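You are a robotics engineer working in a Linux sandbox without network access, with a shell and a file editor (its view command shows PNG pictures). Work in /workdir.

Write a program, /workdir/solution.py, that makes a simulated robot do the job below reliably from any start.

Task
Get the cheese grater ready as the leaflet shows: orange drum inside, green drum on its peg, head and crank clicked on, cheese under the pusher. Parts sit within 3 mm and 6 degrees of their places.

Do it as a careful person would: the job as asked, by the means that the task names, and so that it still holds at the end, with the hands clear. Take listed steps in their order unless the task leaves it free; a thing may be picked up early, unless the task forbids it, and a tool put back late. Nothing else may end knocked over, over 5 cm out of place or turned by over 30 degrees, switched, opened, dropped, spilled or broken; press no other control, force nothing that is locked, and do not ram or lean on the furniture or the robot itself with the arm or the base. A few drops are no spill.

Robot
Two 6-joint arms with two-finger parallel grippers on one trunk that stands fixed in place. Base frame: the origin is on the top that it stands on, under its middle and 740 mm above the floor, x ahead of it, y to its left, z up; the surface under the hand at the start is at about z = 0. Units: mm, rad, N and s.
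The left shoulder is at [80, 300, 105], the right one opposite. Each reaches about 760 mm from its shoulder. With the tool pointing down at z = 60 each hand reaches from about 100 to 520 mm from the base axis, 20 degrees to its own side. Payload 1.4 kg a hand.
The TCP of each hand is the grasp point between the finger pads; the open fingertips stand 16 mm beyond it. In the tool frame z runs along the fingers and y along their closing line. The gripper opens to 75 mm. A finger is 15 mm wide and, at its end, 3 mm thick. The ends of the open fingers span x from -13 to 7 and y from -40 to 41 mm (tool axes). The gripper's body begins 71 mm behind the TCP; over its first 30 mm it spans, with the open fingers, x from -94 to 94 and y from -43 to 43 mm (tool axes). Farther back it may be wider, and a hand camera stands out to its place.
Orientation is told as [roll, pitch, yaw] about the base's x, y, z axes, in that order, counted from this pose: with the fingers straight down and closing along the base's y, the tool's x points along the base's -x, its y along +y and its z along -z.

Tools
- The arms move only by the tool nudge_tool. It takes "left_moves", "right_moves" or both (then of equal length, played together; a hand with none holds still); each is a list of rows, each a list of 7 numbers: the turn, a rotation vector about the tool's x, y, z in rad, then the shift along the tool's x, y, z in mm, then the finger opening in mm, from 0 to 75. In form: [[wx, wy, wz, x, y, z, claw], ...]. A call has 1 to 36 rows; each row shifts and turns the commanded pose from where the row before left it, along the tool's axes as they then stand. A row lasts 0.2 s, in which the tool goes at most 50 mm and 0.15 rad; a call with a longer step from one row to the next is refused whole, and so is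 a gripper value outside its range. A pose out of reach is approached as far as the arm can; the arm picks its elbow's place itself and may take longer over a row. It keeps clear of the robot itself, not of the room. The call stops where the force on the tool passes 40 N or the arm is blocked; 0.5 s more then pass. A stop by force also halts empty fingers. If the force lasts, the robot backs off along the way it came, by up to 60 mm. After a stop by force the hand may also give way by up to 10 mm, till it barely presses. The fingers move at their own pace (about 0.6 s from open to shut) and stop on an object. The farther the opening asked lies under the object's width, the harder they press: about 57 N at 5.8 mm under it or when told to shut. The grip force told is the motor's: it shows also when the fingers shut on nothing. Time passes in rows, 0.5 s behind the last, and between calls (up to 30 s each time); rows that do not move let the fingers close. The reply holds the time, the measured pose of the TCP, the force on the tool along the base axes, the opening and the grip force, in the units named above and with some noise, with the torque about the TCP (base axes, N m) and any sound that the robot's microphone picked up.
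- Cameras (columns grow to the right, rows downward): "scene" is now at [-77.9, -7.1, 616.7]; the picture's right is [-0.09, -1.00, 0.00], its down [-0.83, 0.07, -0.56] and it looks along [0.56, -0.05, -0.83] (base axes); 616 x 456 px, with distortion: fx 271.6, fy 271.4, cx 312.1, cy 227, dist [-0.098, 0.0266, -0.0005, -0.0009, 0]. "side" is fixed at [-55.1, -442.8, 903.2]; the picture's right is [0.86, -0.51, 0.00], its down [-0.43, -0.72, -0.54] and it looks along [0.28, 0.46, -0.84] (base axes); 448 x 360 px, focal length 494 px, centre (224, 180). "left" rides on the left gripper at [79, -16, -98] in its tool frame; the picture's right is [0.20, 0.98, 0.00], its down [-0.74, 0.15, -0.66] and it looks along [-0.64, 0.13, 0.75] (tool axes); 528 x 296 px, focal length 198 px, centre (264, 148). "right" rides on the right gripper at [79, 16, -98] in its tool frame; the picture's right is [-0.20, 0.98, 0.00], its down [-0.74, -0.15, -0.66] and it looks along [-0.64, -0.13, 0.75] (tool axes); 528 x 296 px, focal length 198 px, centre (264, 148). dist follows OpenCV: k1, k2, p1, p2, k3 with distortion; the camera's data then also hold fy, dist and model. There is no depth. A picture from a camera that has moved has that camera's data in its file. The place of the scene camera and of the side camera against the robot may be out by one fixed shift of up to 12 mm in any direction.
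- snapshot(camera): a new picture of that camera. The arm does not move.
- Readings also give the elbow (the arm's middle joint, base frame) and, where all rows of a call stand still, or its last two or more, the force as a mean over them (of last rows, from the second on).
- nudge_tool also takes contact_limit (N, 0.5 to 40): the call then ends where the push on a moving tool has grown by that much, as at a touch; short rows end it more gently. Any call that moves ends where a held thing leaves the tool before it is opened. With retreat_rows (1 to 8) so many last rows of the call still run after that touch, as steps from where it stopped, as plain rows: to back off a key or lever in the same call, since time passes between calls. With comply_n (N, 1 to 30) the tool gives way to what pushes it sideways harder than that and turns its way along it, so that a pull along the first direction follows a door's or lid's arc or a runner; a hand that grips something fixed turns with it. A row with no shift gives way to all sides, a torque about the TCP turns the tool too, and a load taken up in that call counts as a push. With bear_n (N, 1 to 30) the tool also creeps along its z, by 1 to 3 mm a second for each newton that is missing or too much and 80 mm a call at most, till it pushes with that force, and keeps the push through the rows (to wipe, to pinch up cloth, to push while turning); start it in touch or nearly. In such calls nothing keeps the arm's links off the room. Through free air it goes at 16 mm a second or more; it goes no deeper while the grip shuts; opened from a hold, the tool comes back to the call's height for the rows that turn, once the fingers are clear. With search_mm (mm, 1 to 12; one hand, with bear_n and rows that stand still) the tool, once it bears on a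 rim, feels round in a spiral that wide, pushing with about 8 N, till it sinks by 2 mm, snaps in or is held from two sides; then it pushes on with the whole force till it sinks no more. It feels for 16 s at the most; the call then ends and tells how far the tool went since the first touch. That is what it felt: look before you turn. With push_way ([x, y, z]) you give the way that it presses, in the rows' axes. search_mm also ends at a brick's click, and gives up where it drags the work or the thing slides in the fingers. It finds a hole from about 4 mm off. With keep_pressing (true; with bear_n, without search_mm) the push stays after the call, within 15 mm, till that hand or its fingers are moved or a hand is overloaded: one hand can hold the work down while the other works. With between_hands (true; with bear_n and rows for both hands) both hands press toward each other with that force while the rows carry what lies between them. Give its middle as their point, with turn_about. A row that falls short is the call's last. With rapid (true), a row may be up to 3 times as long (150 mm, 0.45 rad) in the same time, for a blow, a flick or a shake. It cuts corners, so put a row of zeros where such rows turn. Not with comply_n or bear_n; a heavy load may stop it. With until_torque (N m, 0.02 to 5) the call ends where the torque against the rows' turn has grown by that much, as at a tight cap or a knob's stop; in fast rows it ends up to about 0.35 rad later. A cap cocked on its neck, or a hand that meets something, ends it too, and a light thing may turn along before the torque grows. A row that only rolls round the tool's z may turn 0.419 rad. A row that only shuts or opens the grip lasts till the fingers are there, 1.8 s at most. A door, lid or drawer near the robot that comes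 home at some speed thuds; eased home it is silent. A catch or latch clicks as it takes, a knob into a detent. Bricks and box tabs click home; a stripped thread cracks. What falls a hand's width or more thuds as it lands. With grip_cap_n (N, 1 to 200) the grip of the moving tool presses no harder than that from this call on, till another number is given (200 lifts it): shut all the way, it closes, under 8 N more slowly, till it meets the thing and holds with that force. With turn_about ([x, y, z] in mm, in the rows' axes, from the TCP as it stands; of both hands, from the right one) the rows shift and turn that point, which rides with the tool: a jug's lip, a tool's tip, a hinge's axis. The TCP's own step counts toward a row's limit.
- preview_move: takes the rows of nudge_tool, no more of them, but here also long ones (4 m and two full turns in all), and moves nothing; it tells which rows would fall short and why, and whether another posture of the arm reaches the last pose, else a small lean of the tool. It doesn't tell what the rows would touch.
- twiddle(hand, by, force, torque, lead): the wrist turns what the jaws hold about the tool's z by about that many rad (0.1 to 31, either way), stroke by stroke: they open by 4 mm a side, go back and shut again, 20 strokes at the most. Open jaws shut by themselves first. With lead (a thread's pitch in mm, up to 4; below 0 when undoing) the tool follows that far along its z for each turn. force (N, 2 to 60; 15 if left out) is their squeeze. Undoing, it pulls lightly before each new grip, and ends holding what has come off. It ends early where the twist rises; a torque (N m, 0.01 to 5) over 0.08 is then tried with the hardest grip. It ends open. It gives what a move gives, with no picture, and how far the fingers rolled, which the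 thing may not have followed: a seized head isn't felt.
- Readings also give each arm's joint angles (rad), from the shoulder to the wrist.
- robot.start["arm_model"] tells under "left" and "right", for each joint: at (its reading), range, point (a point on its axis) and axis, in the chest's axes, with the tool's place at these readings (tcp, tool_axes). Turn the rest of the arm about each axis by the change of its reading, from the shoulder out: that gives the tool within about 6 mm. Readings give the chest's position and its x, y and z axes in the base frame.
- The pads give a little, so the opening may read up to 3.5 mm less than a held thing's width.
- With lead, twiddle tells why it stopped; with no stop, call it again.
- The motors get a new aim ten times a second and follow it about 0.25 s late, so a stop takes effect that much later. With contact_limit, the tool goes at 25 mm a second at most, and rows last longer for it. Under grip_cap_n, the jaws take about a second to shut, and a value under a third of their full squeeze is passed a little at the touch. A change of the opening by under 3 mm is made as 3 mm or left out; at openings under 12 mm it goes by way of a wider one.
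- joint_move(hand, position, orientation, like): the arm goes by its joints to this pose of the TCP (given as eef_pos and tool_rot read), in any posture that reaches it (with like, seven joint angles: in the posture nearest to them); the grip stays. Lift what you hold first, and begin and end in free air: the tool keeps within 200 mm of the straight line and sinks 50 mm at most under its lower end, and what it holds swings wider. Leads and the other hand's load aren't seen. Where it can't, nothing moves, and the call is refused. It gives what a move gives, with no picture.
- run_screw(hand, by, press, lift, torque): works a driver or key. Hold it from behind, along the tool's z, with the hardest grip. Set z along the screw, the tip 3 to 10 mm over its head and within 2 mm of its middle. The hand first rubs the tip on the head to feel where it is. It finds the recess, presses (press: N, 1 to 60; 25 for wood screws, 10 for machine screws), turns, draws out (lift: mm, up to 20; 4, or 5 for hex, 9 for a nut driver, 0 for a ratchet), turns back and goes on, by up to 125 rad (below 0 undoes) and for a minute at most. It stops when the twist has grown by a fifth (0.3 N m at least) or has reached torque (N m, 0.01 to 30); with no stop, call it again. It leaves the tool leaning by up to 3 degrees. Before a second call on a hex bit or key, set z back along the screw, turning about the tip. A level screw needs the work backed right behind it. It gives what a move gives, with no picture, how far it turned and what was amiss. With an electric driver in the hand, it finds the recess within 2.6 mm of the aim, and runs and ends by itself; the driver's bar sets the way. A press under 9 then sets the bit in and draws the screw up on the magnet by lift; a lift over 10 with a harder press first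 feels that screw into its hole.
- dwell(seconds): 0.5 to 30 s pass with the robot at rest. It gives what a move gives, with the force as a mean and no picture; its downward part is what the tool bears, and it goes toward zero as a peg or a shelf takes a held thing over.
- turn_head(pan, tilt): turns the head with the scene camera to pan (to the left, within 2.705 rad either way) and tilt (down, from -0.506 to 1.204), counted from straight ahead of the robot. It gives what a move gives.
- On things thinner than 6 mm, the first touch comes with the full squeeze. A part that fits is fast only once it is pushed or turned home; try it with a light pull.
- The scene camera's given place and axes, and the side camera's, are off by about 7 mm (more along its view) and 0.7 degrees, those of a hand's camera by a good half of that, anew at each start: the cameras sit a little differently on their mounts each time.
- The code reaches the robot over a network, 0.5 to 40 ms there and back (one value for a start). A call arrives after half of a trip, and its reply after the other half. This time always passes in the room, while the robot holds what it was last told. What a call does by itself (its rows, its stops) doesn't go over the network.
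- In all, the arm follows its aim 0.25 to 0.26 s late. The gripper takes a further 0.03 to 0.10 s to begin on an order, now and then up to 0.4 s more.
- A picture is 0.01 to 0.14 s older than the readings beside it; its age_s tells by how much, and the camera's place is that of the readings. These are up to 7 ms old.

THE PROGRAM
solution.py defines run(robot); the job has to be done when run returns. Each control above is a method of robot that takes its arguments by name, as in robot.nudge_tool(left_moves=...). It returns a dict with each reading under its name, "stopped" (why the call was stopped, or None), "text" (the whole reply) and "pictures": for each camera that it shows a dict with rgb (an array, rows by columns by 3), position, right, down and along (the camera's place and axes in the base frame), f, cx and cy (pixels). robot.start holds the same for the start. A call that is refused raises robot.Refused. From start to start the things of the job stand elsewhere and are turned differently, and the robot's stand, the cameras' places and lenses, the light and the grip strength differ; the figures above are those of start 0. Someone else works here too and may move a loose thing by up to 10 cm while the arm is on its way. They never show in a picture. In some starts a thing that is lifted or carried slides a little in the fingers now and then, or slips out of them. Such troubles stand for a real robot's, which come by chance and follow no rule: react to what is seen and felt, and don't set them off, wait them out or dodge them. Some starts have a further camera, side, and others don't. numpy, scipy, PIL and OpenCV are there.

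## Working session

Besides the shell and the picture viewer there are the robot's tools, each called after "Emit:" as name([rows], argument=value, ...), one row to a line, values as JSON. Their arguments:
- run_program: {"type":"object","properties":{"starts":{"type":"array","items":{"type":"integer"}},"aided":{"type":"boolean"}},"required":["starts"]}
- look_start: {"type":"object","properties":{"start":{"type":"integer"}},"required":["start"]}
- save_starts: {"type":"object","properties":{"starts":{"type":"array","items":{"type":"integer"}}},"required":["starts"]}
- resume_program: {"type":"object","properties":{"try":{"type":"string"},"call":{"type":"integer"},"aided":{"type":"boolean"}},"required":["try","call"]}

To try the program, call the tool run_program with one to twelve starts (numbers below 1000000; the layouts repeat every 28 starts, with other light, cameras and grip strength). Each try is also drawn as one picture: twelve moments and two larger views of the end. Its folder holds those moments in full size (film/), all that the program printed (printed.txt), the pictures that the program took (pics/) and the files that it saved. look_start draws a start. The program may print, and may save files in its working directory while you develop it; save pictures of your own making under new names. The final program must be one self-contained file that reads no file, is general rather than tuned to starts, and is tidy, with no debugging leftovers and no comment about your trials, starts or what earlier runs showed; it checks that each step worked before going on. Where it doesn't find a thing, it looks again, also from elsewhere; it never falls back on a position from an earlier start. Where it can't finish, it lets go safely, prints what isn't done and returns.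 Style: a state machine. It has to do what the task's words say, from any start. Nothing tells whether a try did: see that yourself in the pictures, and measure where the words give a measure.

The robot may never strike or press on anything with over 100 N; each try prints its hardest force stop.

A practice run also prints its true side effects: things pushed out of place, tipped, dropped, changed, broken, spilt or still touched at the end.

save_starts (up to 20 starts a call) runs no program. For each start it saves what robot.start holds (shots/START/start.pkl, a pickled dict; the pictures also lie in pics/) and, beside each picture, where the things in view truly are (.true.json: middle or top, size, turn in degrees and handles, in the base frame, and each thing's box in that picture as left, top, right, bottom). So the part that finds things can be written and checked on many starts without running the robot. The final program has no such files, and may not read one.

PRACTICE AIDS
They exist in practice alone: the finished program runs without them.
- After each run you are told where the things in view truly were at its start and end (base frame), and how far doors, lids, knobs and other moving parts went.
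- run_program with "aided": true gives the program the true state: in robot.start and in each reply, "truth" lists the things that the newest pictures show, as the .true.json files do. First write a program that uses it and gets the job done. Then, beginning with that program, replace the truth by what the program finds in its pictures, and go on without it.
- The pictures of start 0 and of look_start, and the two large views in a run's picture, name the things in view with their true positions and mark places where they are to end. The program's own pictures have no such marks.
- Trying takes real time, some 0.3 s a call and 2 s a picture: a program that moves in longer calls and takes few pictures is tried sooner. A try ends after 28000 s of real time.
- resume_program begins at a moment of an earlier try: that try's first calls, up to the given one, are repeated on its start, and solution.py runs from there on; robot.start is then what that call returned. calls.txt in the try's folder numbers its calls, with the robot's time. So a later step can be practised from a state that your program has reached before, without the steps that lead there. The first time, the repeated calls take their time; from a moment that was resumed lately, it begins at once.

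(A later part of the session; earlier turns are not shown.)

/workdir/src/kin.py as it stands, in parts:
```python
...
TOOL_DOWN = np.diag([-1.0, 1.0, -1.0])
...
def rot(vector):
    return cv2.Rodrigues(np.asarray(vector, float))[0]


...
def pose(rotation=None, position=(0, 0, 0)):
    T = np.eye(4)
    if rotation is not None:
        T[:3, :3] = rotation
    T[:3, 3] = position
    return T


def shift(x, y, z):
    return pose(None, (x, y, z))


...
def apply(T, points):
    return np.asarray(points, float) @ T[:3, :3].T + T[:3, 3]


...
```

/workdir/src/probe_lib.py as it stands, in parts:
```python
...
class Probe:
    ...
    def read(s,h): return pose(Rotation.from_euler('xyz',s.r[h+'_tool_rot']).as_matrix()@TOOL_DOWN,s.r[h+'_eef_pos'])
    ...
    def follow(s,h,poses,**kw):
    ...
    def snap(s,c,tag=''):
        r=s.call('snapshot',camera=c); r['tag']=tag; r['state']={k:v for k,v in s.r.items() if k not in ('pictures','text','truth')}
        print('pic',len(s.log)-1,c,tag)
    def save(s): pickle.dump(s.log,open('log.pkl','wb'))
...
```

View /workdir/start0/pics/000_scene.png

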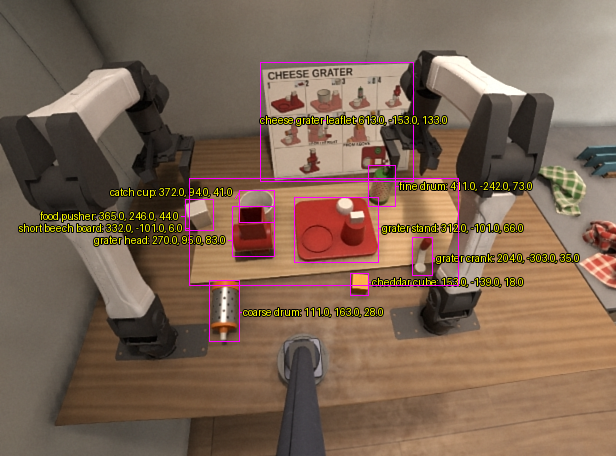

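View /workdir/dev/all0.png

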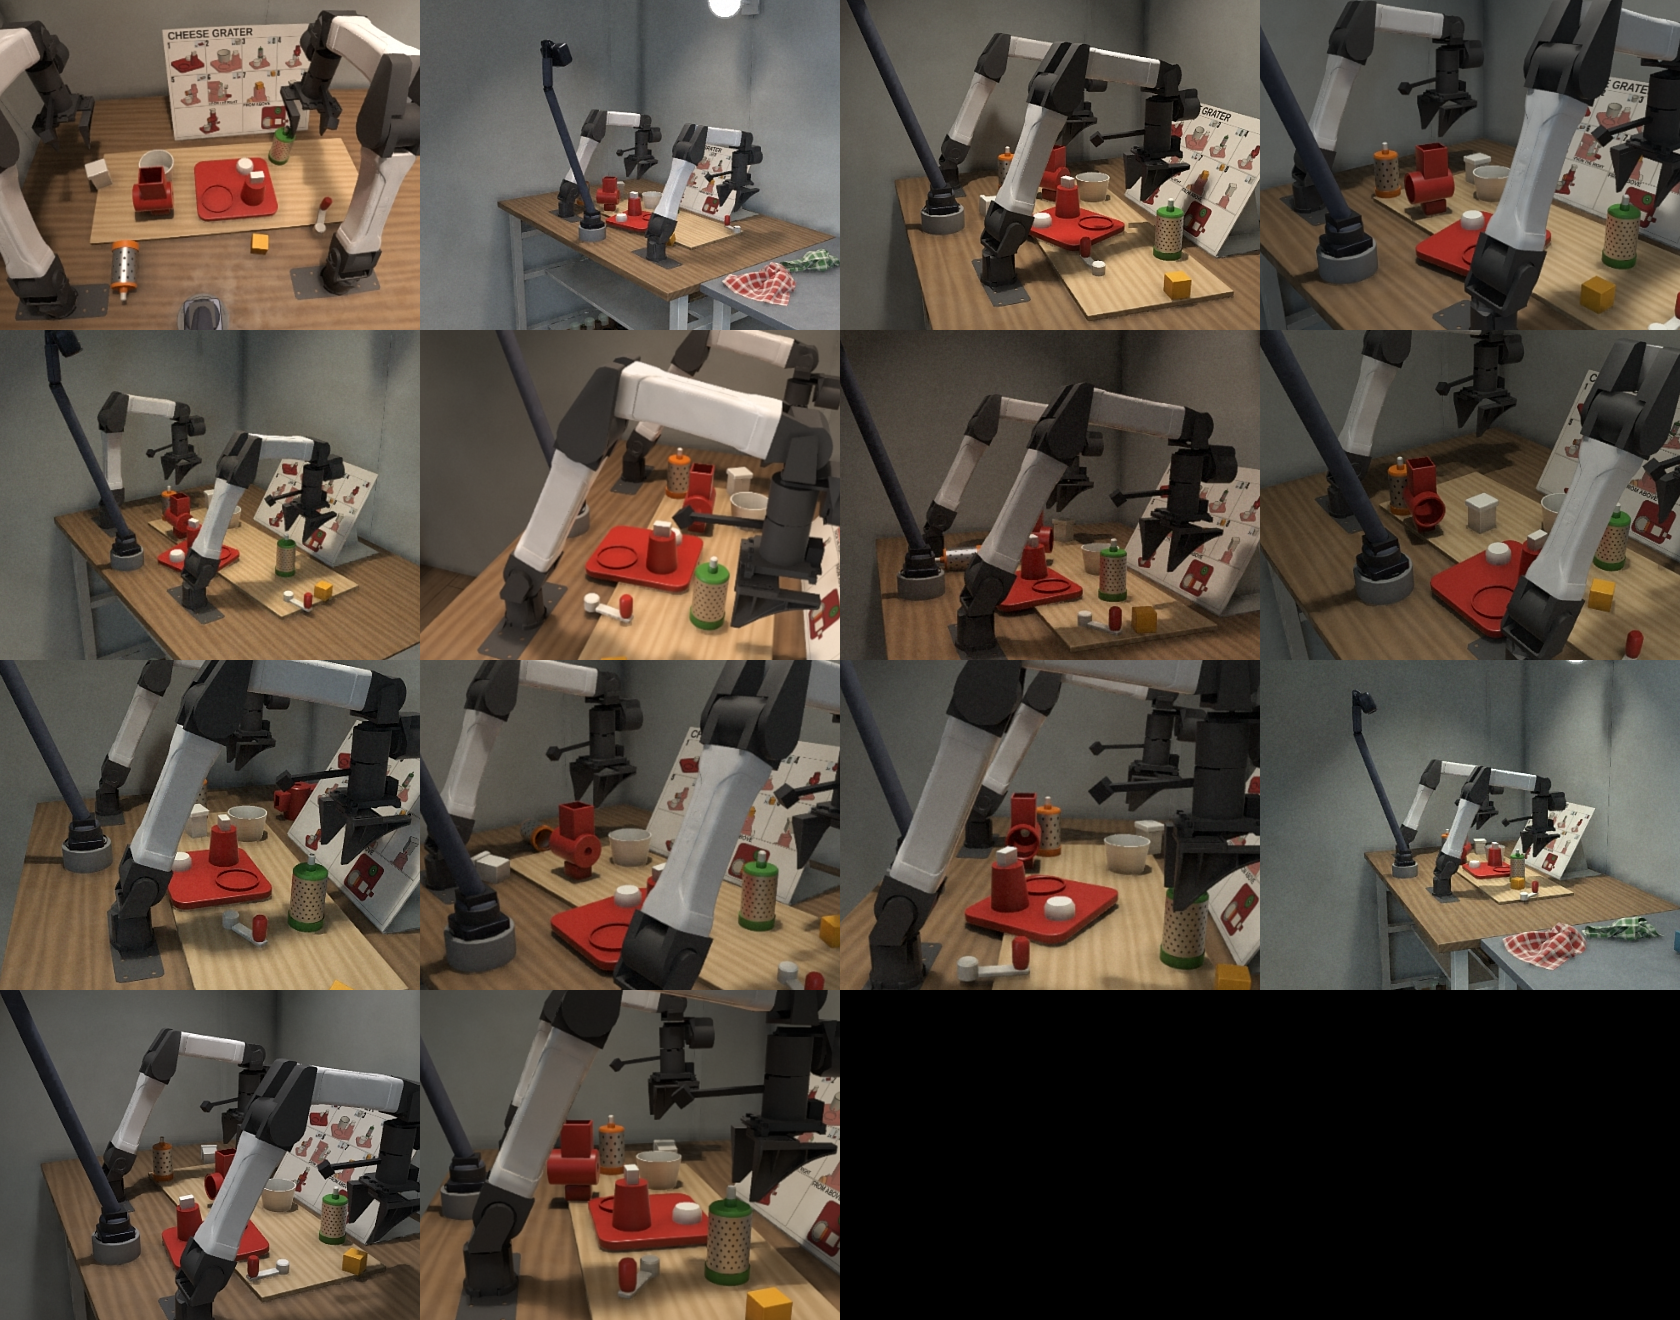

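View /workdir/dev/v.png

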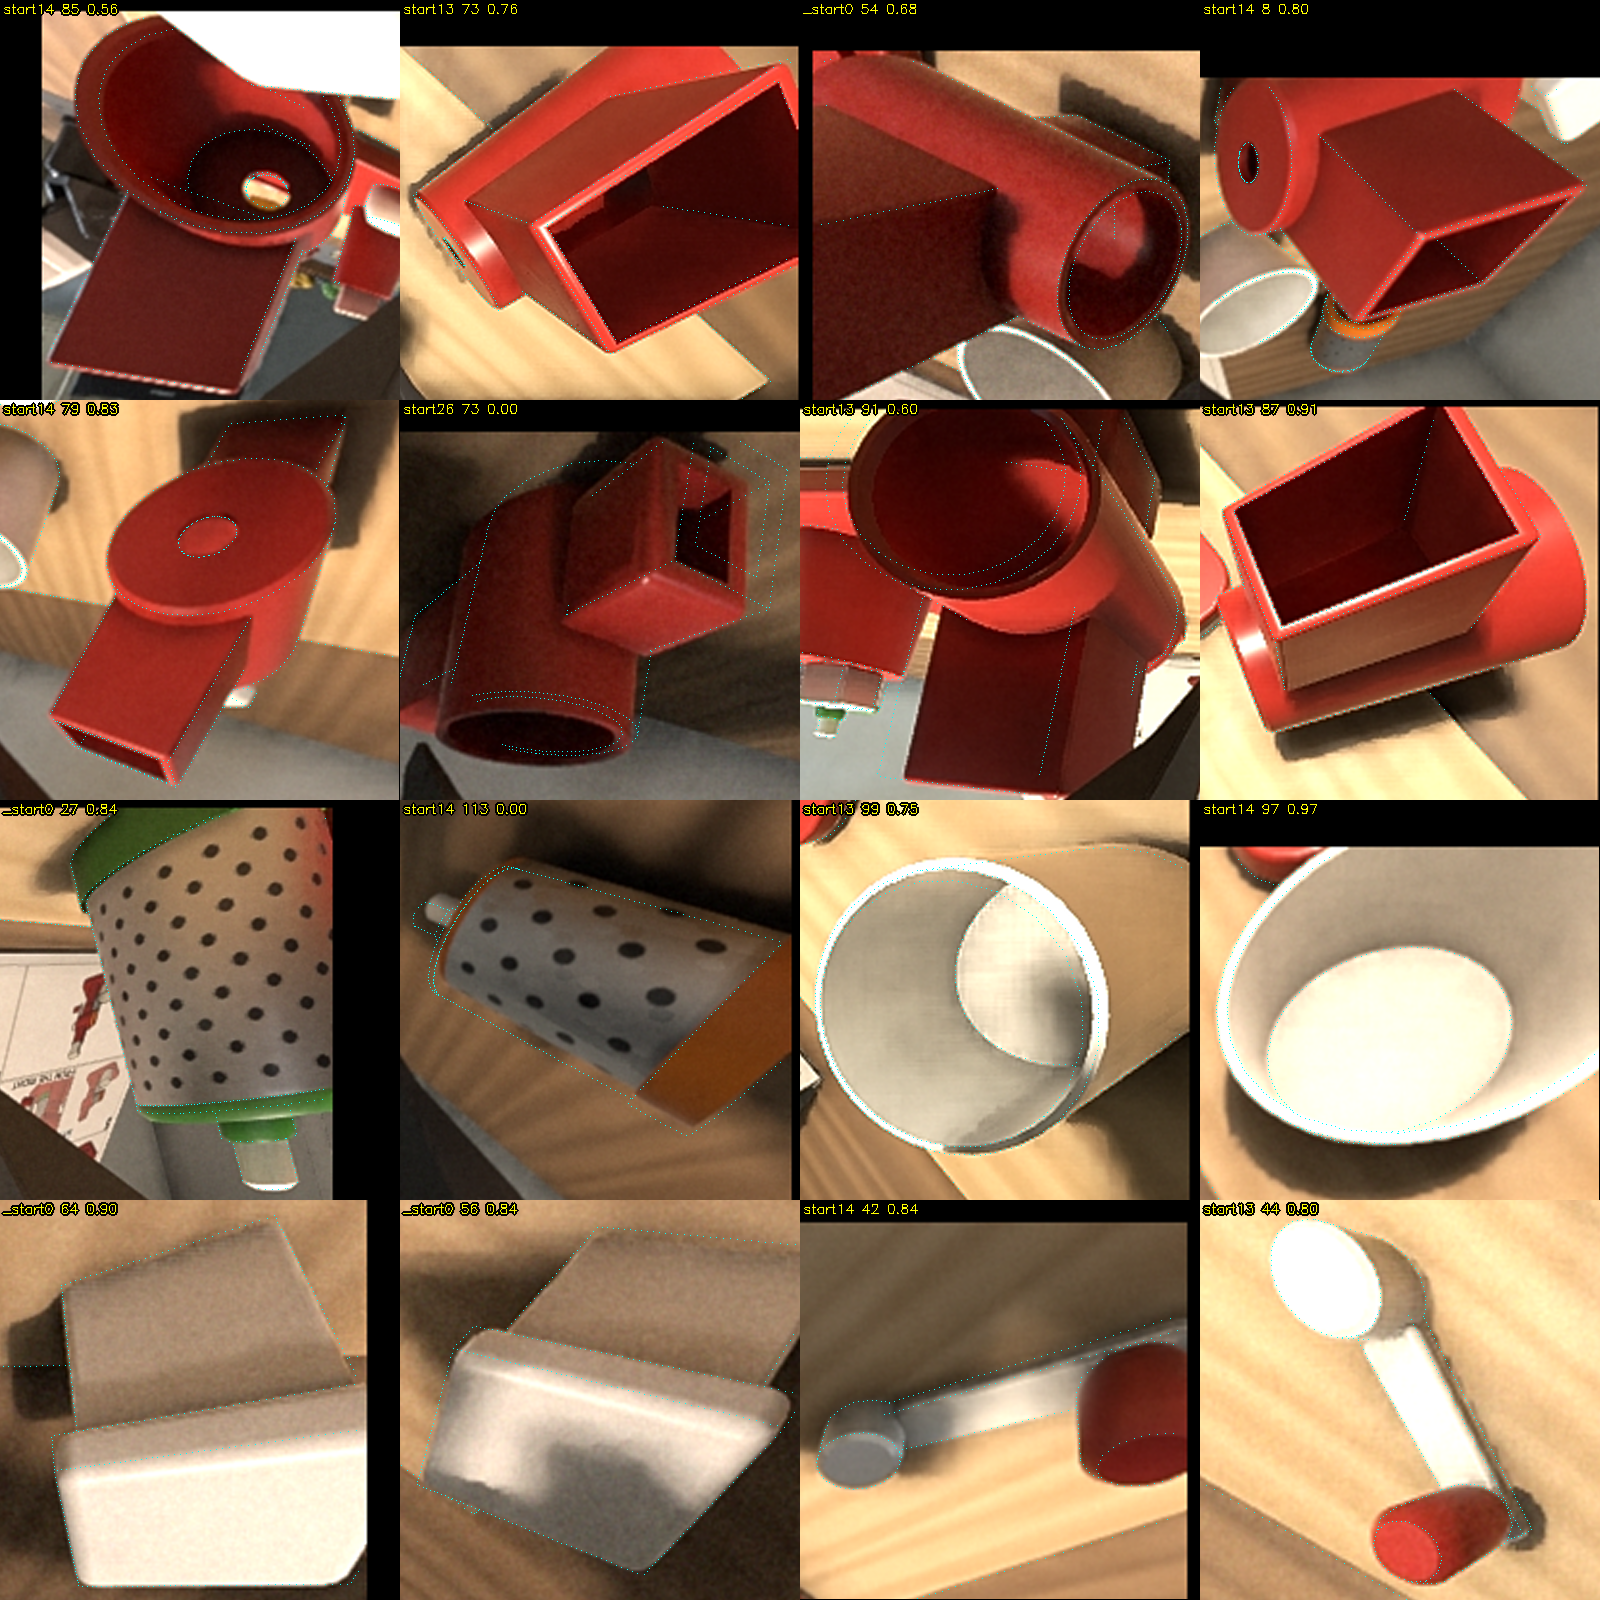

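```bash
cd /workdir && cat dev/layouts.py; python3 dev/layouts.py | cut -c1-330; ls start0 start0/pics pics; cat shots/0/pics/*scene.true.json | head -c 1500
```

```text
import json,glob,pickle
from collections import defaultdict
T=defaultdict(list)
for s in range(28):
    th={}
    for f in glob.glob(f'shots/{s}/pics/*.true.json'):
        for t in json.load(open(f))['things']: th[t['name']]=t
    for n,t in th.items(): T[n].append((s,t))
for n,l in T.items():
    print(n)
    for s,t in l: print('  ',s,t['centre'],t['size'],t['yaw'],t['tilt'],t['foot_top_z'],{k:v for k,v in t.items() if k not in('name','centre','size','yaw','tilt','foot_top_z','box')} or '')
grater stand
   0 [312.0, -101.0, 66.0] [200.0, 180.0, 108.0] -89.0 0 [12.0, 120.0] 
   1 [220.0, 24.0, 64.0] [200.0, 180.0, 108.0] 105.0 2 [6.0, 123.0] 
   2 [264.0, -143.0, 66.0] [200.0, 180.0, 108.0] 115.0 0 [12.0, 120.0] 
   3 [213.0, -110.0, 64.0] [200.0, 180.0, 108.0] 13.0 1 [8.0, 121.0] 
   4 [181.0, -105.0, 63.0] [200.0, 180.0, 108.0] 106.0 6 [-2.0, 127.0] 
   5 [206.0, -83.0, 64.0] [200.0, 180.0, 108.0] 0.0 2 [7.0, 121.0] 
   6 [206.0, -90.0, 64.0] [200.0, 180.0, 108.0] 96.0 3 [5.0, 122.0] 
   7 [152.0, -135.0, 63.0] [200.0, 180.0, 108.0] 3.0 2 [6.0, 121.0] 
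   8 [223.0, -158.0, 66.0] [200.0, 180.0, 108.0] 91.0 0 [12.0, 120.0] 
   9 [204.0, -89.0, 64.0] [200.0, 180.0, 108.0] -4.0 2 [6.0, 122.0] 
   10 [230.0, -100.0, 66.0] [200.0, 180.0, 108.0] -121.0 3 [6.0, 127.0] 
   11 [310.0, -123.0, 66.0] [200.0, 180.0, 108.0] 89.0 0 [12.0, 120.0] 
   12 [191.0, -60.0, 63.0] [200.0, 180.0, 108.0] 173.0 6 [-2.0, 128.0] 
   13 [296.0, -148.0, 66.0] [200.0, 180.0, 108.0] -89.0 0 [12.0, 120.0] 
   14 [302.0, 14.0, 66.0] [200.0, 180.0, 108.0] -3.0 0 [12.0, 120.0] 
   15 [197.0, 2.0, 63.0] [200.0, 180.0, 108.0] -5.0 3 [4.0, 122.0] 
   16 [295.0, -159.0, 66.0] [200.0, 180.0, 108.0] 96.0 0 [12.0, 120.0] 
   17 [315.0, -25.0, 66.0] [200.0, 180.0, 108.0] -90.0 0 [12.0, 120.0] 
   18 [277.0, -169.0, 66.0] [200.0, 180.0, 108.0] -90.0 0 [12.0, 120.0] 
   19 [310.0, -205.0, 66.0] [200.0, 180.0, 108.0] -104.0 0 [12.0, 120.0] 
   20 [217.0, -74.0, 64.0] [200.0, 180.0, 108.0] -99.0 2 [6.0, 123.0] 
   21 [259.0, -15.0, 66.0] [200.0, 180.0, 108.0] 121.0 0 [12.0, 120.0] 
   22 [203.0, 30.0, 64.0] [200.0, 180.0, 108.0] -79.0 3 [4.0, 123.0] 
   23 [239.0, -129.0, 66.0] [200.0, 180.0, 108.0] 165.0 0 [12.0, 120.0] 
   24 [236.0, -193.0, 66.0] [200.0, 180.0, 108.0] -178.0 0 [12.0, 120.0] 
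   25 [189.0, -53.0, 63.0] [200.0, 180.0, 108.0] -16.0 3 [3.0, 124.0] 
   26 [283.0, -119.0, 66.0] [200.0, 180.0, 108.0] -8.0 0 [12.0, 120.0] 
   27 [333.0, -180.0, 66.0] [200.0, 180.0, 108.0] 20.0 0 [12.0, 120.0] 
catch cup
   0 [372.0, 94.0, 41.0] [88.0, 86.0, 58.0] -171.0 0 [12.0, 70.0] 
   1 [401.0, 155.0, 41.0] [88.0, 86.0, 58.0] 55.0 0 [12.0, 70.0] 
   2 [398.0, 42.0, 41.0] [88.0, 86.0, 58.0] -93.0 0 [12.0, 70.0] 
   3 [390.0, 63.0, 41.0] [88.0, 86.0, 58.0] -91.0 0 [12.0, 70.0] 
   4 [399.0, 62.0, 41.0] [88.0, 86.0, 58.0] 98.0 0 [12.0, 70.0] 
   5 [383.0, 127.0, 41.0] [88.0, 86.0, 58.0] -89.0 0 [12.0, 70.0] 
   6 [410.0, -7.0, 41.0] [88.0, 86.0, 58.0] -157.0 0 [12.0, 70.0] 
   7 [372.0, -53.0, 41.0] [88.0, 86.0, 58.0] -13.0 0 [12.0, 70.0] 
   8 [353.0, 28.0, 41.0] [88.0, 86.0, 58.0] -92.0 0 [12.0, 70.0] 
   9 [401.0, 147.0, 41.0] [88.0, 86.0, 58.0] -90.0 0 [12.0, 70.0] 
   10 [379.0, 119.0, 41.0] [88.0, 86.0, 58.0] -88.0 0 [12.0, 70.0] 
   11 [405.0, 65.0, 41.0] [88.0, 86.0, 58.0] -90.0 0 [12.0, 70.0] 
   12 [418.0, 66.0, 41.0] [88.0, 86.0, 58.0] -24.0 0 [12.0, 70.0] 
   13 [354.0, 61.0, 41.0] [88.0, 86.0, 58.0] 103.0 0 [12.0, 70.0] 
   14 [405.0, 165.0, 41.0] [88.0, 86.0, 58.0] -90.0 0 [12.0, 70.0] 
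   15 [375.0, 184.0, 41.0] [88.0, 86.0, 58.0] -97.0 0 [12.0, 70.0] 
   16 [399.0, 32.0, 41.0] [88.0, 86.0, 58.0] -100.0 0 [12.0, 70.0] 
   17 [399.0, 151.0, 41.0] [88.0, 86.0, 58.0] -45.0 0 [12.0, 70.0] 
   18 [352.0, 21.0, 41.0] [88.0, 86.0, 58.0] 148.0 0 [12.0, 70.0] 
   19 [405.0, 15.0, 41.0] [88.0, 86.0, 58.0] -90.0 0 [12.0, 70.0] 
   20 [398.0, 181.0, 41.0] [88.0, 86.0, 58.0] 78.0 0 [12.0, 70.0] 
   21 [402.0, 169.0, 41.0] [88.0, 86.0, 58.0] -93.0 0 [12.0, 70.0] 
   22 [399.0, 265.0, 41.0] [88.0, 86.0, 58.0] -89.0 0 [12.0, 70.0] 
   23 [351.0, 60.0, 41.0] [88.0, 86.0, 58.0] 75.0 0 [12.0, 70.0] 
   24 [336.0, 13.0, 41.0] [88.0, 86.0, 58.0] 140.0 0 [12.0, 70.0] 
   25 [400.0, 154.0, 41.0] [88.0, 86.0, 58.0] -92.0 0 [12.0, 70.0] 
   26 [404.0, 67.0, 41.0] [88.0, 86.0, 58.0] -92.0 0 [12.0, 70.0] 
   27 [422.0, 31.0, 41.0] [88.0, 86.0, 58.0] 82.0 0 [12.0, 70.0] 
coarse drum
   0 [111.0, 163.0, 28.0] [58.0, 58.0, 121.0] -92.0 91 [-12.0, 67.0] 
   1 [196.0, 387.0, 73.0] [58.0, 58.0, 121.0] -73.0 0 [12.0, 133.0] 
   2 [209.0, 187.0, 73.0] [58.0, 58.0, 121.0] 77.0 0 [12.0, 133.0] 
   3 [221.0, 231.0, 73.0] [58.0, 58.0, 121.0] 161.0 0 [12.0, 133.0] 
   4 [256.0, 217.0, 73.0] [58.0, 58.0, 121.0] -72.0 0 [12.0, 133.0] 
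   5 [199.0, 221.0, 73.0] [58.0, 58.0, 121.0] -74.0 0 [12.0, 133.0] 
   6 [107.0, 161.0, 27.0] [58.0, 58.0, 121.0] -104.0 91 [-8.0, 63.0] 
   7 [158.0, 209.0, 73.0] [58.0, 58.0, 121.0] 91.0 0 [12.0, 133.0] 
   8 [270.0, 176.0, 73.0] [58.0, 58.0, 121.0] 160.0 0 [12.0, 133.0] 
   9 [324.0, 402.0, 28.0] [58.0, 58.0, 121.0] 171.0 91 [-9.0, 65.0] 
   10 [221.0, 212.0, 73.0] [58.0, 58.0, 121.0] -171.0 0 [12.0, 133.0] 
   11 [240.0, 204.0, 73.0] [58.0, 58.0, 121.0] 173.0 0 [12.0, 133.0] 
   12 [222.0, 372.0, 73.0] [58.0, 58.0, 121.0] 162.0 0 [12.0, 133.0] 
   13 [275.0, 172.0, 73.0] [58.0, 58.0, 121.0] 126.0 0 [12.0, 133.0] 
   14 [560.0, 329.0, 28.0] [58.0, 58.0, 121.0] -78.0 91 [-5.0, 61.0] 
   15 [325.0, 300.0, 73.0] [58.0, 58.0, 121.0] 155.0 0 [12.0, 133.0] 
   16 [205.0, 308.0, 28.0] [58.0, 58.0, 121.0] -159.0 91 [-12.0, 68.0] 
   17 [228.0, 295.0, 73.0] [58.0, 58.0, 121.0] 103.0 0 [12.0, 133.0] 
   18 [295.0, 202.0, 73.0] [58.0, 58.0, 121.0] -37.0 0 [12.0, 133.0] 
   19 [299.0, 164.0, 73.0] [58.0, 58.0, 121.0] 100.0 0 [12.0, 133.0] 
   20 [369.0, 339.0, 73.0] [58.0, 58.0, 121.0] -149.0 0 [12.0, 133.0] 
   21 [177.0, 409.0, 28.0] [58.0, 58.0, 121.0] -145.0 91 [-14.0, 70.0] 
   22 [165.0, 512.0, 28.0] [58.0, 58.0, 121.0] 10.0 91 [-8.0, 64.0] 
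   23 [242.0, 214.0, 73.0] [58.0, 58.0, 121.0] -56.0 0 [12.0, 133.0] 
   24 [184.0, 157.0, 73.0] [58.0, 58.0, 121.0] 37.0 0 [12.0, 133.0] 
   25 [552.0, 293.0, 28.0] [58.0, 58.0, 121.0] 94.0 91 [-10.0, 66.0] 
   26 [206.0, 212.0, 73.0] [58.0, 58.0, 121.0] 86.0 0 [12.0, 133.0] 
   27 [314.0, 43.0, 73.0] [58.0, 58.0, 121.0] 73.0 0 [12.0, 133.0] 
fine drum
   0 [411.0, -242.0, 73.0] [58.0, 58.0, 121.0] -91.0 0 [12.0, 133.0] 
   1 [417.0, 39.0, 73.0] [58.0, 58.0, 121.0] 0.0 0 [12.0, 133.0] 
   2 [404.0, -335.0, 73.0] [58.0, 58.0, 121.0] 35.0 0 [12.0, 133.0] 
   3 [353.0, -297.0, 73.0] [58.0, 58.0, 121.0] 94.0 0 [12.0, 133.0] 
   4 [352.0, -311.0, 73.0] [58.0, 58.0, 121.0] 144.0 0 [12.0, 133.0] 
   5 [351.0, -219.0, 73.0] [58.0, 58.0, 121.0] 89.0 0 [12.0, 133.0] 
   6 [360.0, -187.0, 73.0] [58.0, 58.0, 121.0] -90.0 0 [12.0, 133.0] 
   7 [355.0, -192.0, 73.0] [58.0, 58.0, 121.0] 54.0 0 [12.0, 133.0] 
   8 [334.0, -338.0, 73.0] [58.0, 58.0, 121.0] -102.0 0 [12.0, 133.0] 
   9 [373.0, -205.0, 73.0] [58.0, 58.0, 121.0] -26.0 0 [12.0, 133.0] 
   10 [423.0, -249.0, 73.0] [58.0, 58.0, 121.0] 41.0 0 [12.0, 133.0] 
   11 [354.0, -281.0, 73.0] [58.0, 58.0, 121.0] -146.0 0 [12.0, 133.0] 
   12 [442.0, -139.0, 73.0] [58.0, 58.0, 121.0] -10.0 0 [12.0, 133.0] 
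   13 [361.0, -344.0, 73.0] [58.0, 58.0, 121.0] -93.0 0 [12.0, 133.0] 
   14 [443.0, -192.0, 73.0] [58.0, 58.0, 121.0] 115.0 0 [12.0, 133.0] 
   15 [441.0, -74.0, 73.0] [58.0, 58.0, 121.0] 24.0 0 [12.0, 133.0] 
   16 [451.0, -231.0, 73.0] [58.0, 58.0, 121.0] 104.0 0 [12.0, 133.0] 
   17 [396.0, -187.0, 73.0] [58.0, 58.0, 121.0] 6.0 0 [12.0, 133.0] 
   18 [449.0, -280.0, 73.0] [58.0, 58.0, 121.0] 85.0 0 [12.0, 133.0] 
   19 [369.0, -395.0, 73.0] [58.0, 58.0, 121.0] -62.0 0 [12.0, 133.0] 
   20 [407.0, -177.0, 73.0] [58.0, 58.0, 121.0] 161.0 0 [12.0, 133.0] 
   21 [410.0, -230.0, 73.0] [58.0, 58.0, 121.0] -149.0 0 [12.0, 133.0] 
   22 [441.0, -92.0, 73.0] [58.0, 58.0, 121.0] -131.0 0 [12.0, 133.0] 
   23 [421.0, -116.0, 73.0] [58.0, 58.0, 121.0] 104.0 0 [12.0, 133.0] 
   24 [314.0, -364.0, 73.0] [58.0, 58.0, 121.0] -61.0 0 [12.0, 133.0] 
   25 [398.0, -187.0, 73.0] [58.0, 58.0, 121.0] 7.0 0 [12.0, 133.0] 
   26 [366.0, -280.0, 73.0] [58.0, 58.0, 121.0] -8.0 0 [12.0, 133.0] 
   27 [421.0, -387.0, 73.0] [58.0, 58.0, 121.0] 25.0 0 [12.0, 133.0] 
cheddar cube
   0 [153.0, -139.0, 18.0] [36.0, 36.0, 36.0] -12.0 90 [0.0, 36.0] 
   1 [175.0, -226.0, 24.0] [36.0, 36.0, 36.0] -67.0 26 [0.0, 48.0] 
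   2 [335.0, -485.0, 30.0] [36.0, 36.0, 36.0] 85.0 0 [12.0, 48.0] 
   3 [217.0, -353.0, 30.0] [36.0, 36.0, 36.0] -90.0 0 [12.0, 48.0] 
   4 [354.0, -470.0, 30.0] [36.0, 36.0, 36.0] 16.0 0 [12.0, 48.0] 
   5 [254.0, -398.0, 30.0] [36.0, 36.0, 36.0] 25.0 0 [12.0, 48.0] 
   6 [340.0, -359.0, 30.0] [36.0, 36.0, 36.0] -12.0 0 [12.0, 48.0] 
   7 [250.0, -264.0, 30.0] [36.0, 36.0, 36.0] 33.0 0 [12.0, 48.0] 
   8 [289.0, -538.0, 25.0] [36.0, 36.0, 36.0] -140.0 18 [0.0, 50.0] 
   9 [413.0, -322.0, 30.0] [36.0, 36.0, 36.0] 63.0 0 [12.0, 48.0] 
   10 [462.0, -346.0, 30.0] [36.0, 36.0, 36.0] 171.0 0 [12.0, 48.0] 
   11 [315.0, -369.0, 30.0] [36.0, 36.0, 36.0] 116.0 0 [12.0, 48.0] 
   12 [406.0, -269.0, 30.0] [36.0, 36.0, 36.0] -151.0 0 [12.0, 48.0] 
   13 [366.0, -467.0, 30.0] [36.0, 36.0, 36.0] 99.0 0 [12.0, 48.0] 
   14 [225.0, -279.0, 30.0] [36.0, 36.0, 36.0] 126.0 0 [12.0, 48.0] 
   15 [206.0, -170.0, 30.0] [36.0, 36.0, 36.0] 160.0 0 [12.0, 48.0] 
   16 [387.0, -399.0, 30.0] [36.0, 36.0, 36.0] -125.0 0 [12.0, 48.0] 
   17 [434.0, -300.0, 30.0] [36.0, 36.0, 36.0] 165.0 0 [12.0, 48.0] 
   18 [326.0, -322.0, 30.0] [36.0, 36.0, 36.0] 147.0 0 [12.0, 48.0] 
   19 [214.0, -421.0, 30.0] [36.0, 36.0, 36.0] 42.0 0 [12.0, 48.0] 
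   20 [176.0, -233.0, 25.0] [36.0, 36.0, 36.0] -44.0 18 [0.0, 50.0] 
   21 [439.0, -312.0, 30.0] [36.0, 36.0, 36.0] -25.0 0 [12.0, 48.0] 
   22 [446.0, -264.0, 30.0] [36.0, 36.0, 36.0] -106.0 0 [12.0, 48.0] 
   23 [453.0, -385.0, 30.0] [36.0, 36.0, 36.0] 86.0 0 [12.0, 48.0] 
   24 [346.0, -506.0, 30.0] [36.0, 36.0, 36.0] -106.0 0 [12.0, 48.0] 
   25 [290.0, -263.0, 30.0] [36.0, 36.0, 36.0] -133.0 0 [12.0, 48.0] 
   26 [250.0, -417.0, 30.0] [36.0, 36.0, 36.0] 134.0 0 [12.0, 48.0] 
   27 [234.0, -404.0, 30.0] [36.0, 36.0, 36.0] 88.0 0 [12.0, 48.0] 
food pusher
   0 [365.0, 246.0, 44.0] [52.0, 46.0, 64.0] 110.0 0 [12.0, 76.0] 
   1 [390.0, 395.0, 44.0] [52.0, 46.0, 64.0] -21.0 0 [12.0, 76.0] 
   2 [135.0, 46.0, 21.0] [52.0, 46.0, 64.0] -83.0 85 [-4.0, 47.0] 
   3 [428.0, 158.0, 44.0] [52.0, 46.0, 64.0] 177.0 0 [12.0, 76.0] 
   4 [435.0, 225.0, 44.0] [52.0, 46.0, 64.0] 169.0 0 [12.0, 76.0] 
   5 [343.0, 272.0, 44.0] [52.0, 46.0, 64.0] 32.0 0 [12.0, 76.0] 
   6 [438.0, 323.0, 44.0] [52.0, 46.0, 64.0] 123.0 0 [12.0, 76.0] 
   7 [246.0, 46.0, 44.0] [52.0, 46.0, 64.0] 3.0 0 [12.0, 76.0] 
   8 [244.0, 67.0, 44.0] [52.0, 46.0, 64.0] -79.0 0 [12.0, 76.0] 
   9 [145.0, 270.0, 21.0] [52.0, 46.0, 64.0] -153.0 85 [-4.0, 47.0] 
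   10 [436.0, 241.0, 44.0] [52.0, 46.0, 64.0] -64.0 0 [12.0, 76.0] 
   11 [392.0, 208.0, 44.0] [52.0, 46.0, 64.0] 170.0 0 [12.0, 76.0] 
   12 [410.0, 485.0, 21.0] [52.0, 46.0, 64.0] 163.0 85 [-4.0, 47.0] 
   13 [416.0, 279.0, 21.0] [52.0, 46.0, 64.0] -3.0 85 [-4.0, 47.0] 
   14 [288.0, 301.0, 44.0] [52.0, 46.0, 64.0] 47.0 0 [12.0, 76.0] 
   15 [427.0, 268.0, 44.0] [52.0, 46.0, 64.0] -177.0 0 [12.0, 76.0] 
   16 [343.0, 276.0, 21.0] [52.0, 46.0, 64.0] 161.0 85 [-4.0, 47.0] 
   17 [139.0, 144.0, 24.0] [52.0, 46.0, 64.0] 42.0 85 [-4.0, 53.0] 
   18 [446.0, 140.0, 44.0] [52.0, 46.0, 64.0] 60.0 0 [12.0, 76.0] 
   19 [396.0, 141.0, 44.0] [52.0, 46.0, 64.0] -130.0 0 [12.0, 76.0] 
   20 [446.0, 322.0, 44.0] [52.0, 46.0, 64.0] 98.0 0 [12.0, 76.0] 
   21 [363.0, 293.0, 44.0] [52.0, 46.0, 64.0] -33.0 0 [12.0, 76.0] 
   22 [192.0, 263.0, 44.0] [52.0, 46.0, 64.0] 120.0 0 [12.0, 76.0] 
   23 [359.0, 185.0, 44.0] [52.0, 46.0, 64.0] -120.0 0 [12.0, 76.0] 
   24 [395.0, 187.0, 44.0] [52.0, 46.0, 64.0] 142.0 0 [12.0, 76.0] 
   25 [222.0, 329.0, 44.0] [52.0, 46.0, 64.0] -152.0 0 [12.0, 76.0] 
   26 [535.0, 232.0, 21.0] [52.0, 46.0, 64.0] -56.0 85 [-4.0, 47.0] 
   27 [304.0, 223.0, 21.0] [52.0, 46.0, 64.0] 24.0 85 [-4.0, 47.0] 
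grater head
   0 [270.0, 95.0, 83.0] [86.0, 64.0, 141.0] -89.0 0 [12.0, 153.0] 
   1 [225.0, 230.0, 83.0] [86.0, 64.0, 141.0] -49.0 0 [12.0, 153.0] 
   2 [294.0, 78.0, 83.0] [86.0, 64.0, 141.0] -58.0 0 [12.0, 153.0] 
   3 [234.0, 84.0, 83.0] [86.0, 64.0, 141.0] -14.0 0 [12.0, 153.0] 
   4 [218.0, 73.0, 83.0] [86.0, 64.0, 141.0] -90.0 0 [12.0, 153.0] 
   5 [277.0, 80.0, 83.0] [86.0, 64.0, 141.0] -86.0 0 [12.0, 153.0] 
   6 [288.0, 119.0, 83.0] [86.0, 64.0, 141.0] 150.0 0 [12.0, 153.0] 
   7 [152.0, 113.0, 83.0] [86.0, 64.0, 141.0] 73.0 0 [12.0, 153.0] 
   8 [537.0, 148.0, 43.0] [86.0, 64.0, 141.0] 116.0 90 [0.0, 86.0] 
   9 [271.0, 154.0, 83.0] [86.0, 64.0, 141.0] -90.0 0 [12.0, 153.0] 
   10 [181.0, 117.0, 83.0] [86.0, 64.0, 141.0] 92.0 0 [12.0, 153.0] 
   11 [253.0, 51.0, 83.0] [86.0, 64.0, 141.0] -123.0 0 [12.0, 153.0] 
   12 [302.0, 115.0, 83.0] [86.0, 64.0, 141.0] 5.0 0 [12.0, 153.0] 
   13 [187.0, 6.0, 83.0] [86.0, 64.0, 141.0] -12.0 0 [12.0, 153.0] 
   14 [275.0, 172.0, 83.0] [86.0, 64.0, 141.0] -90.0 0 [12.0, 153.0] 
   15 [213.0, 218.0, 83.0] [86.0, 64.0, 141.0] -167.0 0 [12.0, 153.0] 
   16 [270.0, 127.0, 83.0] [86.0, 64.0, 141.0] -15.0 0 [12.0, 153.0] 
   17 [275.0, 172.0, 83.0] [86.0, 64.0, 141.0] -90.0 0 [12.0, 153.0] 
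   18 [203.0, 61.0, 83.0] [86.0, 64.0, 141.0] 57.0 0 [12.0, 153.0] 
   19 [211.0, 302.0, 43.0] [86.0, 64.0, 141.0] -7.0 90 [0.0, 86.0] 
   20 [102.0, 128.0, 34.0] [86.0, 64.0, 141.0] 87.0 81 [-9.0, 77.0] 
   21 [467.0, 288.0, 83.0] [86.0, 64.0, 141.0] 124.0 0 [12.0, 153.0] 
   22 [464.0, 401.0, 83.0] [86.0, 64.0, 141.0] 79.0 0 [12.0, 153.0] 
   23 [244.0, 84.0, 83.0] [86.0, 64.0, 141.0] 100.0 0 [12.0, 153.0] 
   24 [182.0, -7.0, 83.0] [86.0, 64.0, 141.0] -139.0 0 [12.0, 153.0] 
   25 [250.0, 200.0, 83.0] [86.0, 64.0, 141.0] 45.0 0 [12.0, 153.0] 
   26 [352.0, 384.0, 43.0] [86.0, 64.0, 141.0] 37.0 90 [0.0, 86.0] 
   27 [206.0, 34.0, 83.0] [86.0, 64.0, 141.0] -165.0 0 [12.0, 153.0] 
grater crank
   0 [204.0, -303.0, 35.0] [89.0, 26.0, 46.0] -27.0 0 [12.0, 58.0] 
   1 [453.0, -266.0, 35.0] [89.0, 26.0, 46.0] 79.0 0 [12.0, 58.0] 
   2 [239.0, -331.0, 35.0] [89.0, 26.0, 46.0] 90.0 0 [12.0, 58.0] 
   3 [239.0, -458.0, 35.0] [89.0, 26.0, 46.0] 0.0 0 [12.0, 58.0] 
   4 [272.0, -464.0, 35.0] [89.0, 26.0, 46.0] -81.0 0 [12.0, 58.0] 
   5 [192.0, -257.0, 35.0] [89.0, 26.0, 46.0] -9.0 0 [12.0, 58.0] 
   6 [269.0, -330.0, 35.0] [89.0, 26.0, 46.0] -61.0 0 [12.0, 58.0] 
   7 [160.0, -384.0, 35.0] [89.0, 26.0, 46.0] 19.0 0 [12.0, 58.0] 
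   8 [228.0, -343.0, 35.0] [89.0, 26.0, 46.0] -65.0 0 [12.0, 58.0] 
   9 [257.0, -363.0, 35.0] [89.0, 26.0, 46.0] -118.0 0 [12.0, 58.0] 
   10 [183.0, -302.0, 35.0] [89.0, 26.0, 46.0] 11.0 0 [12.0, 58.0] 
   11 [310.0, -473.0, 35.0] [89.0, 26.0, 46.0] 30.0 0 [12.0, 58.0] 
   12 [243.0, -220.0, 35.0] [89.0, 26.0, 46.0] -178.0 0 [12.0, 58.0] 
   13 [247.0, -345.0, 35.0] [89.0, 26.0, 46.0] -125.0 0 [12.0, 58.0] 
   14 [274.0, -186.0, 35.0] [89.0, 26.0, 46.0] -115.0 0 [12.0, 58.0] 
   15 [424.0, -364.0, 35.0] [89.0, 26.0, 46.0] 56.0 0 [12.0, 58.0] 
   16 [192.0, -383.0, 34.0] [89.0, 26.0, 46.0] -178.0 15 [0.0, 68.0] 
   17 [252.0, -297.0, 35.0] [89.0, 26.0, 46.0] 12.0 0 [12.0, 58.0] 
   18 [251.0, -359.0, 35.0] [89.0, 26.0, 46.0] 50.0 0 [12.0, 58.0] 
   19 [469.0, -443.0, 35.0] [89.0, 26.0, 46.0] 118.0 0 [12.0, 58.0] 
   20 [262.0, -365.0, 35.0] [89.0, 26.0, 46.0] 50.0 0 [12.0, 58.0] 
   21 [336.0, -317.0, 35.0] [89.0, 26.0, 46.0] 31.0 0 [12.0, 58.0] 
   22 [327.0, -131.0, 35.0] [89.0, 26.0, 46.0] -7.0 0 [12.0, 58.0] 
   23 [239.0, -305.0, 35.0] [89.0, 26.0, 46.0] 18.0 0 [12.0, 58.0] 
   24 [286.0, -529.0, 35.0] [89.0, 26.0, 46.0] -104.0 16 [0.0, 70.0] 
   25 [380.0, -343.0, 35.0] [89.0, 26.0, 46.0] -40.0 0 [12.0, 58.0] 
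   26 [198.0, -256.0, 35.0] [89.0, 26.0, 46.0] -173.0 0 [12.0, 58.0] 
   27 [222.0, -326.0, 35.0] [89.0, 26.0, 46.0] 0.0 0 [12.0, 58.0] 
short beech board
   0 [332.0, -101.0, 6.0] [720.0, 280.0, 12.0] -89.0 0 [0.0, 12.0] 
   1 [326.0, 48.0, 6.0] [720.0, 280.0, 12.0] -88.0 0 [0.0, 12.0] 
   2 [319.0, -145.0, 6.0] [720.0, 280.0, 12.0] -93.0 0 [0.0, 12.0] 
   3 [316.0, -125.0, 6.0] [720.0, 280.0, 12.0] -91.0 0 [0.0, 12.0] 
   4 [329.0, -123.0, 6.0] [720.0, 280.0, 12.0] -88.0 0 [0.0, 12.0] 
   5 [317.0, -64.0, 6.0] [720.0, 280.0, 12.0] -89.0 0 [0.0, 12.0] 
   6 [335.0, -25.0, 6.0] [720.0, 280.0, 12.0] -90.0 0 [0.0, 12.0] 
   7 [279.0, -89.0, 6.0] [720.0, 280.0, 12.0] -88.0 0 [0.0, 12.0] 
   8 [277.0, -159.0, 6.0] [720.0, 280.0, 12.0] -92.0 0 [0.0, 12.0] 
   9 [331.0, -43.0, 6.0] [720.0, 280.0, 12.0] -90.0 0 [0.0, 12.0] 
   10 [315.0, -74.0, 6.0] [720.0, 280.0, 12.0] -88.0 0 [0.0, 12.0] 
   11 [335.0, -125.0, 6.0] [720.0, 280.0, 12.0] -90.0 0 [0.0, 12.0] 
   12 [335.0, 75.0, 6.0] [720.0, 280.0, 12.0] -90.0 0 [0.0, 12.0] 
   13 [316.0, -147.0, 6.0] [720.0, 280.0, 12.0] -89.0 0 [0.0, 12.0] 
   14 [335.0, -25.0, 6.0] [720.0, 280.0, 12.0] -90.0 0 [0.0, 12.0] 
   15 [340.0, -21.0, 6.0] [720.0, 280.0, 12.0] -91.0 0 [0.0, 12.0] 
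   16 [331.0, -137.0, 6.0] [720.0, 280.0, 12.0] -88.0 0 [0.0, 12.0] 
   17 [335.0, -25.0, 6.0] [720.0, 280.0, 12.0] -90.0 0 [0.0, 12.0] 
   18 [335.0, -125.0, 6.0] [720.0, 280.0, 12.0] -90.0 0 [0.0, 12.0] 
   19 [335.0, -175.0, 6.0] [720.0, 280.0, 12.0] -90.0 0 [0.0, 12.0] 
   20 [330.0, -18.0, 6.0] [720.0, 280.0, 12.0] -89.0 0 [0.0, 12.0] 
   21 [323.0, -17.0, 6.0] [720.0, 280.0, 12.0] -93.0 0 [0.0, 12.0] 
   22 [334.0, 73.0, 6.0] [720.0, 280.0, 12.0] -89.0 0 [0.0, 12.0] 
   23 [327.0, -114.0, 6.0] [720.0, 280.0, 12.0] -90.0 0 [0.0, 12.0] 
   24 [287.0, -165.0, 6.0] [720.0, 280.0, 12.0] -90.0 0 [0.0, 12.0] 
   25 [324.0, -34.0, 6.0] [720.0, 280.0, 12.0] -92.0 0 [0.0, 12.0] 
   26 [326.0, -120.0, 6.0] [720.0, 280.0, 12.0] -92.0 0 [0.0, 12.0] 
   27 [335.0, -176.0, 6.0] [720.0, 280.0, 12.0] -91.0 0 [0.0, 12.0] 
cheese grater leaflet
   0 [613.0, -153.0, 133.0] [420.0, 193.0, 265.0] -88.0 0 [0.0, 265.0] 
   1 [615.0, 40.0, 133.0] [420.0, 193.0, 265.0] -89.0 0 [0.0, 265.0] 
   2 [596.0, -154.0, 133.0] [420.0, 193.0, 265.0] -90.0 0 [0.0, 265.0] 
   3 [593.0, -135.0, 133.0] [420.0, 193.0, 265.0] -93.0 0 [0.0, 265.0] 
   4 [604.0, -139.0, 133.0] [420.0, 193.0, 265.0] -92.0 0 [0.0, 265.0] 
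   5 [602.0, -88.0, 133.0] [420.0, 193.0, 265.0] -87.0 0 [0.0, 265.0] 
   6 [606.0, -120.0, 133.0] [420.0, 193.0, 265.0] -88.0 0 [0.0, 265.0] 
   7 [567.0, -84.0, 133.0] [420.0, 193.0, 265.0] -89.0 0 [0.0, 265.0] 
   8 [547.0, -178.0, 133.0] [420.0, 193.0, 265.0] -91.0 0 [0.0, 265.0] 
   9 [589.0, 21.0, 133.0] [420.0, 193.0, 265.0] -92.0 0 [0.0, 265.0] 
   10 [598.0, -55.0, 133.0] [420.0, 193.0, 265.0] -91.0 0 [0.0, 265.0] 
   11 [611.0, -77.0, 133.0] [420.0, 193.0, 265.0] -88.0 0 [0.0, 265.0] 
   12 [595.0, 34.0, 133.0] [420.0, 193.0, 265.0] -89.0 0 [0.0, 265.0] 
   13 [601.0, -185.0, 133.0] [420.0, 193.0, 265.0] -85.0 0 [0.0, 265.0] 
   14 [619.0, -20.0, 133.0] [420.0, 193.0, 265.0] -91.0 0 [0.0, 265.0] 
   15 [613.0, -65.0, 133.0] [420.0, 193.0, 265.0] -88.0 0 [0.0, 265.0] 
   16 [610.0, -122.0, 133.0] [420.0, 193.0, 265.0] -87.0 0 [0.0, 265.0] 
   17 [612.0, 99.0, 133.0] [420.0, 193.0, 265.0] -89.0 0 [0.0, 265.0] 
   18 [598.0, -95.0, 133.0] [420.0, 193.0, 265.0] -91.0 0 [0.0, 265.0] 
   20 [616.0, -29.0, 133.0] [420.0, 193.0, 265.0] -92.0 0 [0.0, 265.0] 
   21 [596.0, -41.0, 133.0] [420.0, 193.0, 265.0] -90.0 0 [0.0, 265.0] 
   22 [612.0, 92.0, 133.0] [420.0, 193.0, 265.0] -90.0 0 [0.0, 265.0] 
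   23 [604.0, -177.0, 133.0] [420.0, 193.0, 265.0] -88.0 0 [0.0, 265.0] 
   24 [568.0, -253.0, 133.0] [420.0, 193.0, 265.0] -89.0 0 [0.0, 265.0] 
   25 [609.0, -29.0, 133.0] [420.0, 193.0, 265.0] -91.0 0 [0.0, 265.0] 
   26 [615.0, -120.0, 133.0] [420.0, 193.0, 265.0] -91.0 0 [0.0, 265.0] 
   27 [607.0, -60.0, 133.0] [420.0, 193.0, 265.0] -93.0 0 [0.0, 265.0] 
long beech board
   1 [305.0, 75.0, -154.0] [900.0, 350.0, 12.0] -90.0 0 [-160.0, -148.0] 
   11 [305.0, -125.0, -154.0] [900.0, 350.0, 12.0] -90.0 0 [-160.0, -148.0] 
   22 [305.0, 75.0, -154.0] [900.0, 350.0, 12.0] -90.0 0 [-160.0, -148.0] 
   24 [255.0, -175.0, -154.0] [900.0, 350.0, 12.0] -90.0 0 [-160.0, -148.0] 
green napkin
pics:

start0:
pics

start0/pics:
000_left.json
000_left.png
000_right.json
000_right.png
000_scene.json
000_scene.png
000_side.json
000_side.png
{"time_s": 0.0, "things": [{"name": "grater stand", "centre": [312.0, -101.0, 66.0], "size": [200.0, 180.0, 108.0], "yaw": -89.0, "tilt": 0, "foot_top_z": [12.0, 120.0], "box": [294, 197, 378, 262]}, {"name": "catch cup", "centre": [372.0, 94.0, 41.0], "size": [88.0, 86.0, 58.0], "yaw": -171.0, "tilt": 0, "foot_top_z": [12.0, 70.0], "box": [239, 190, 274, 222]}, {"name": "coarse drum", "centre": [111.0, 163.0, 28.0], "size": [58.0, 58.0, 121.0], "yaw": -92.0, "tilt": 91, "foot_top_z": [-12.0, 67.0], "box": [209, 280, 239, 341]}, {"name": "fine drum", "centre": [411.0, -242.0, 73.0], "size": [58.0, 58.0, 121.0], "yaw": -91.0, "tilt": 0, "foot_top_z": [12.0, 133.0], "box": [368, 165, 395, 206]}, {"name": "cheddar cube", "centre": [153.0, -139.0, 18.0], "size": [36.0, 36.0, 36.0], "yaw": -12.0, "tilt": 90, "foot_top_z": [0.0, 36.0], "box": [350, 273, 368, 295]}, {"name": "food pusher", "centre": [365.0, 246.0, 44.0], "size": [52.0, 46.0, 64.0], "yaw":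 110.0, "tilt": 0, "foot_top_z": [12.0, 76.0], "box": [185, 199, 213, 230]}, {"name": "grater head", "centre": [270.0, 95.0, 83.0], "size": [86.0, 64.0, 141.0], "yaw": -89.0, "tilt": 0, "foot_top_z": [12.0, 153.0], "box": [232, 206, 274, 256]}, {"name": "grater crank", "centre": [204.0, -303.0, 35.0], "size": [89.0, 26.0, 46.0], "yaw": -27.0, "tilt": 0, "foot_top_z": [12.0, 58.0], "box": [412, 237, 432, 275]}, {"name": "short beech board", "centre": [332.0, -101.0, 6.0], "size": [720.0, 280.0, 12.0], "yaw": -89.0, "tilt": 0, "foot_tTraceback (most recent call last):
  File "/workdir/dev/layouts.py", line 11, in <module>
    for s,t in l: print('  ',s,t['centre'],t['size'],t['yaw'],t['tilt'],t['foot_top_z'],{k:v for k,v in t.items() if k not in('name','centre','size','yaw','tilt','foot_top_z','box')} or '')
                                           ~^^^^^^^^
KeyError: 'size'
```

```bash
cd /workdir && cat > src/probe3.py <<'EOF'

def run(robot):
    p=Probe(robot); h='right'
    try:
        t=p.truth['grater stand']; S=pose(rot(Z*math.radians(t['yaw'])),(t['centre'][0],t['centre'][1],12))
        c=apply(S,[40.1,-35.3,104])
        T=p.cmd[h].copy(); T[2,3]=168; p.follow(h,[T])
        R=rot(Z*1.57)@TOOL_DOWN
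        p.follow(h,[pose(R,[c[0],c[1],160])]); p.snap(h); 
        p.follow(h,[pose(R,c+[0,0,4])]*2); print(p.read(h)[:3,3]-c); p.snap(h); p.snap('side')
        p.claw[h]=0; p.follow(h,[p.cmd[h]]); print(p.r['text'])
        p.follow(h,[pose(R,c+[0,0,z]) for z in (10,20,30,40,50,50,50,50)]); print(p.r['text']); p.snap(h); p.snap('side'); p.snap('scene'); print(p.truth['grater stand'])
        p.follow(h,[pose(rot(-Z*1.3*a)@R,c+[40*a,-10*a,50]) for a in np.linspace(0,1,14)]); p.snap('side'); print(p.truth['grater stand'])
        T=p.cmd[h]
        p.follow(h,[shift(0,0,-z)@T for z in (10,20,30,40,46,46)]); print(p.r['text'])
        p.claw[h]=60; p.follow(h,[p.cmd[h]]); p.follow(h,[T]); p.snap('side')
    finally: p.save()
EOF
cat src/kin.py src/probe_lib.py src/probe3.py > solution.py
```

```text
(no output)
```

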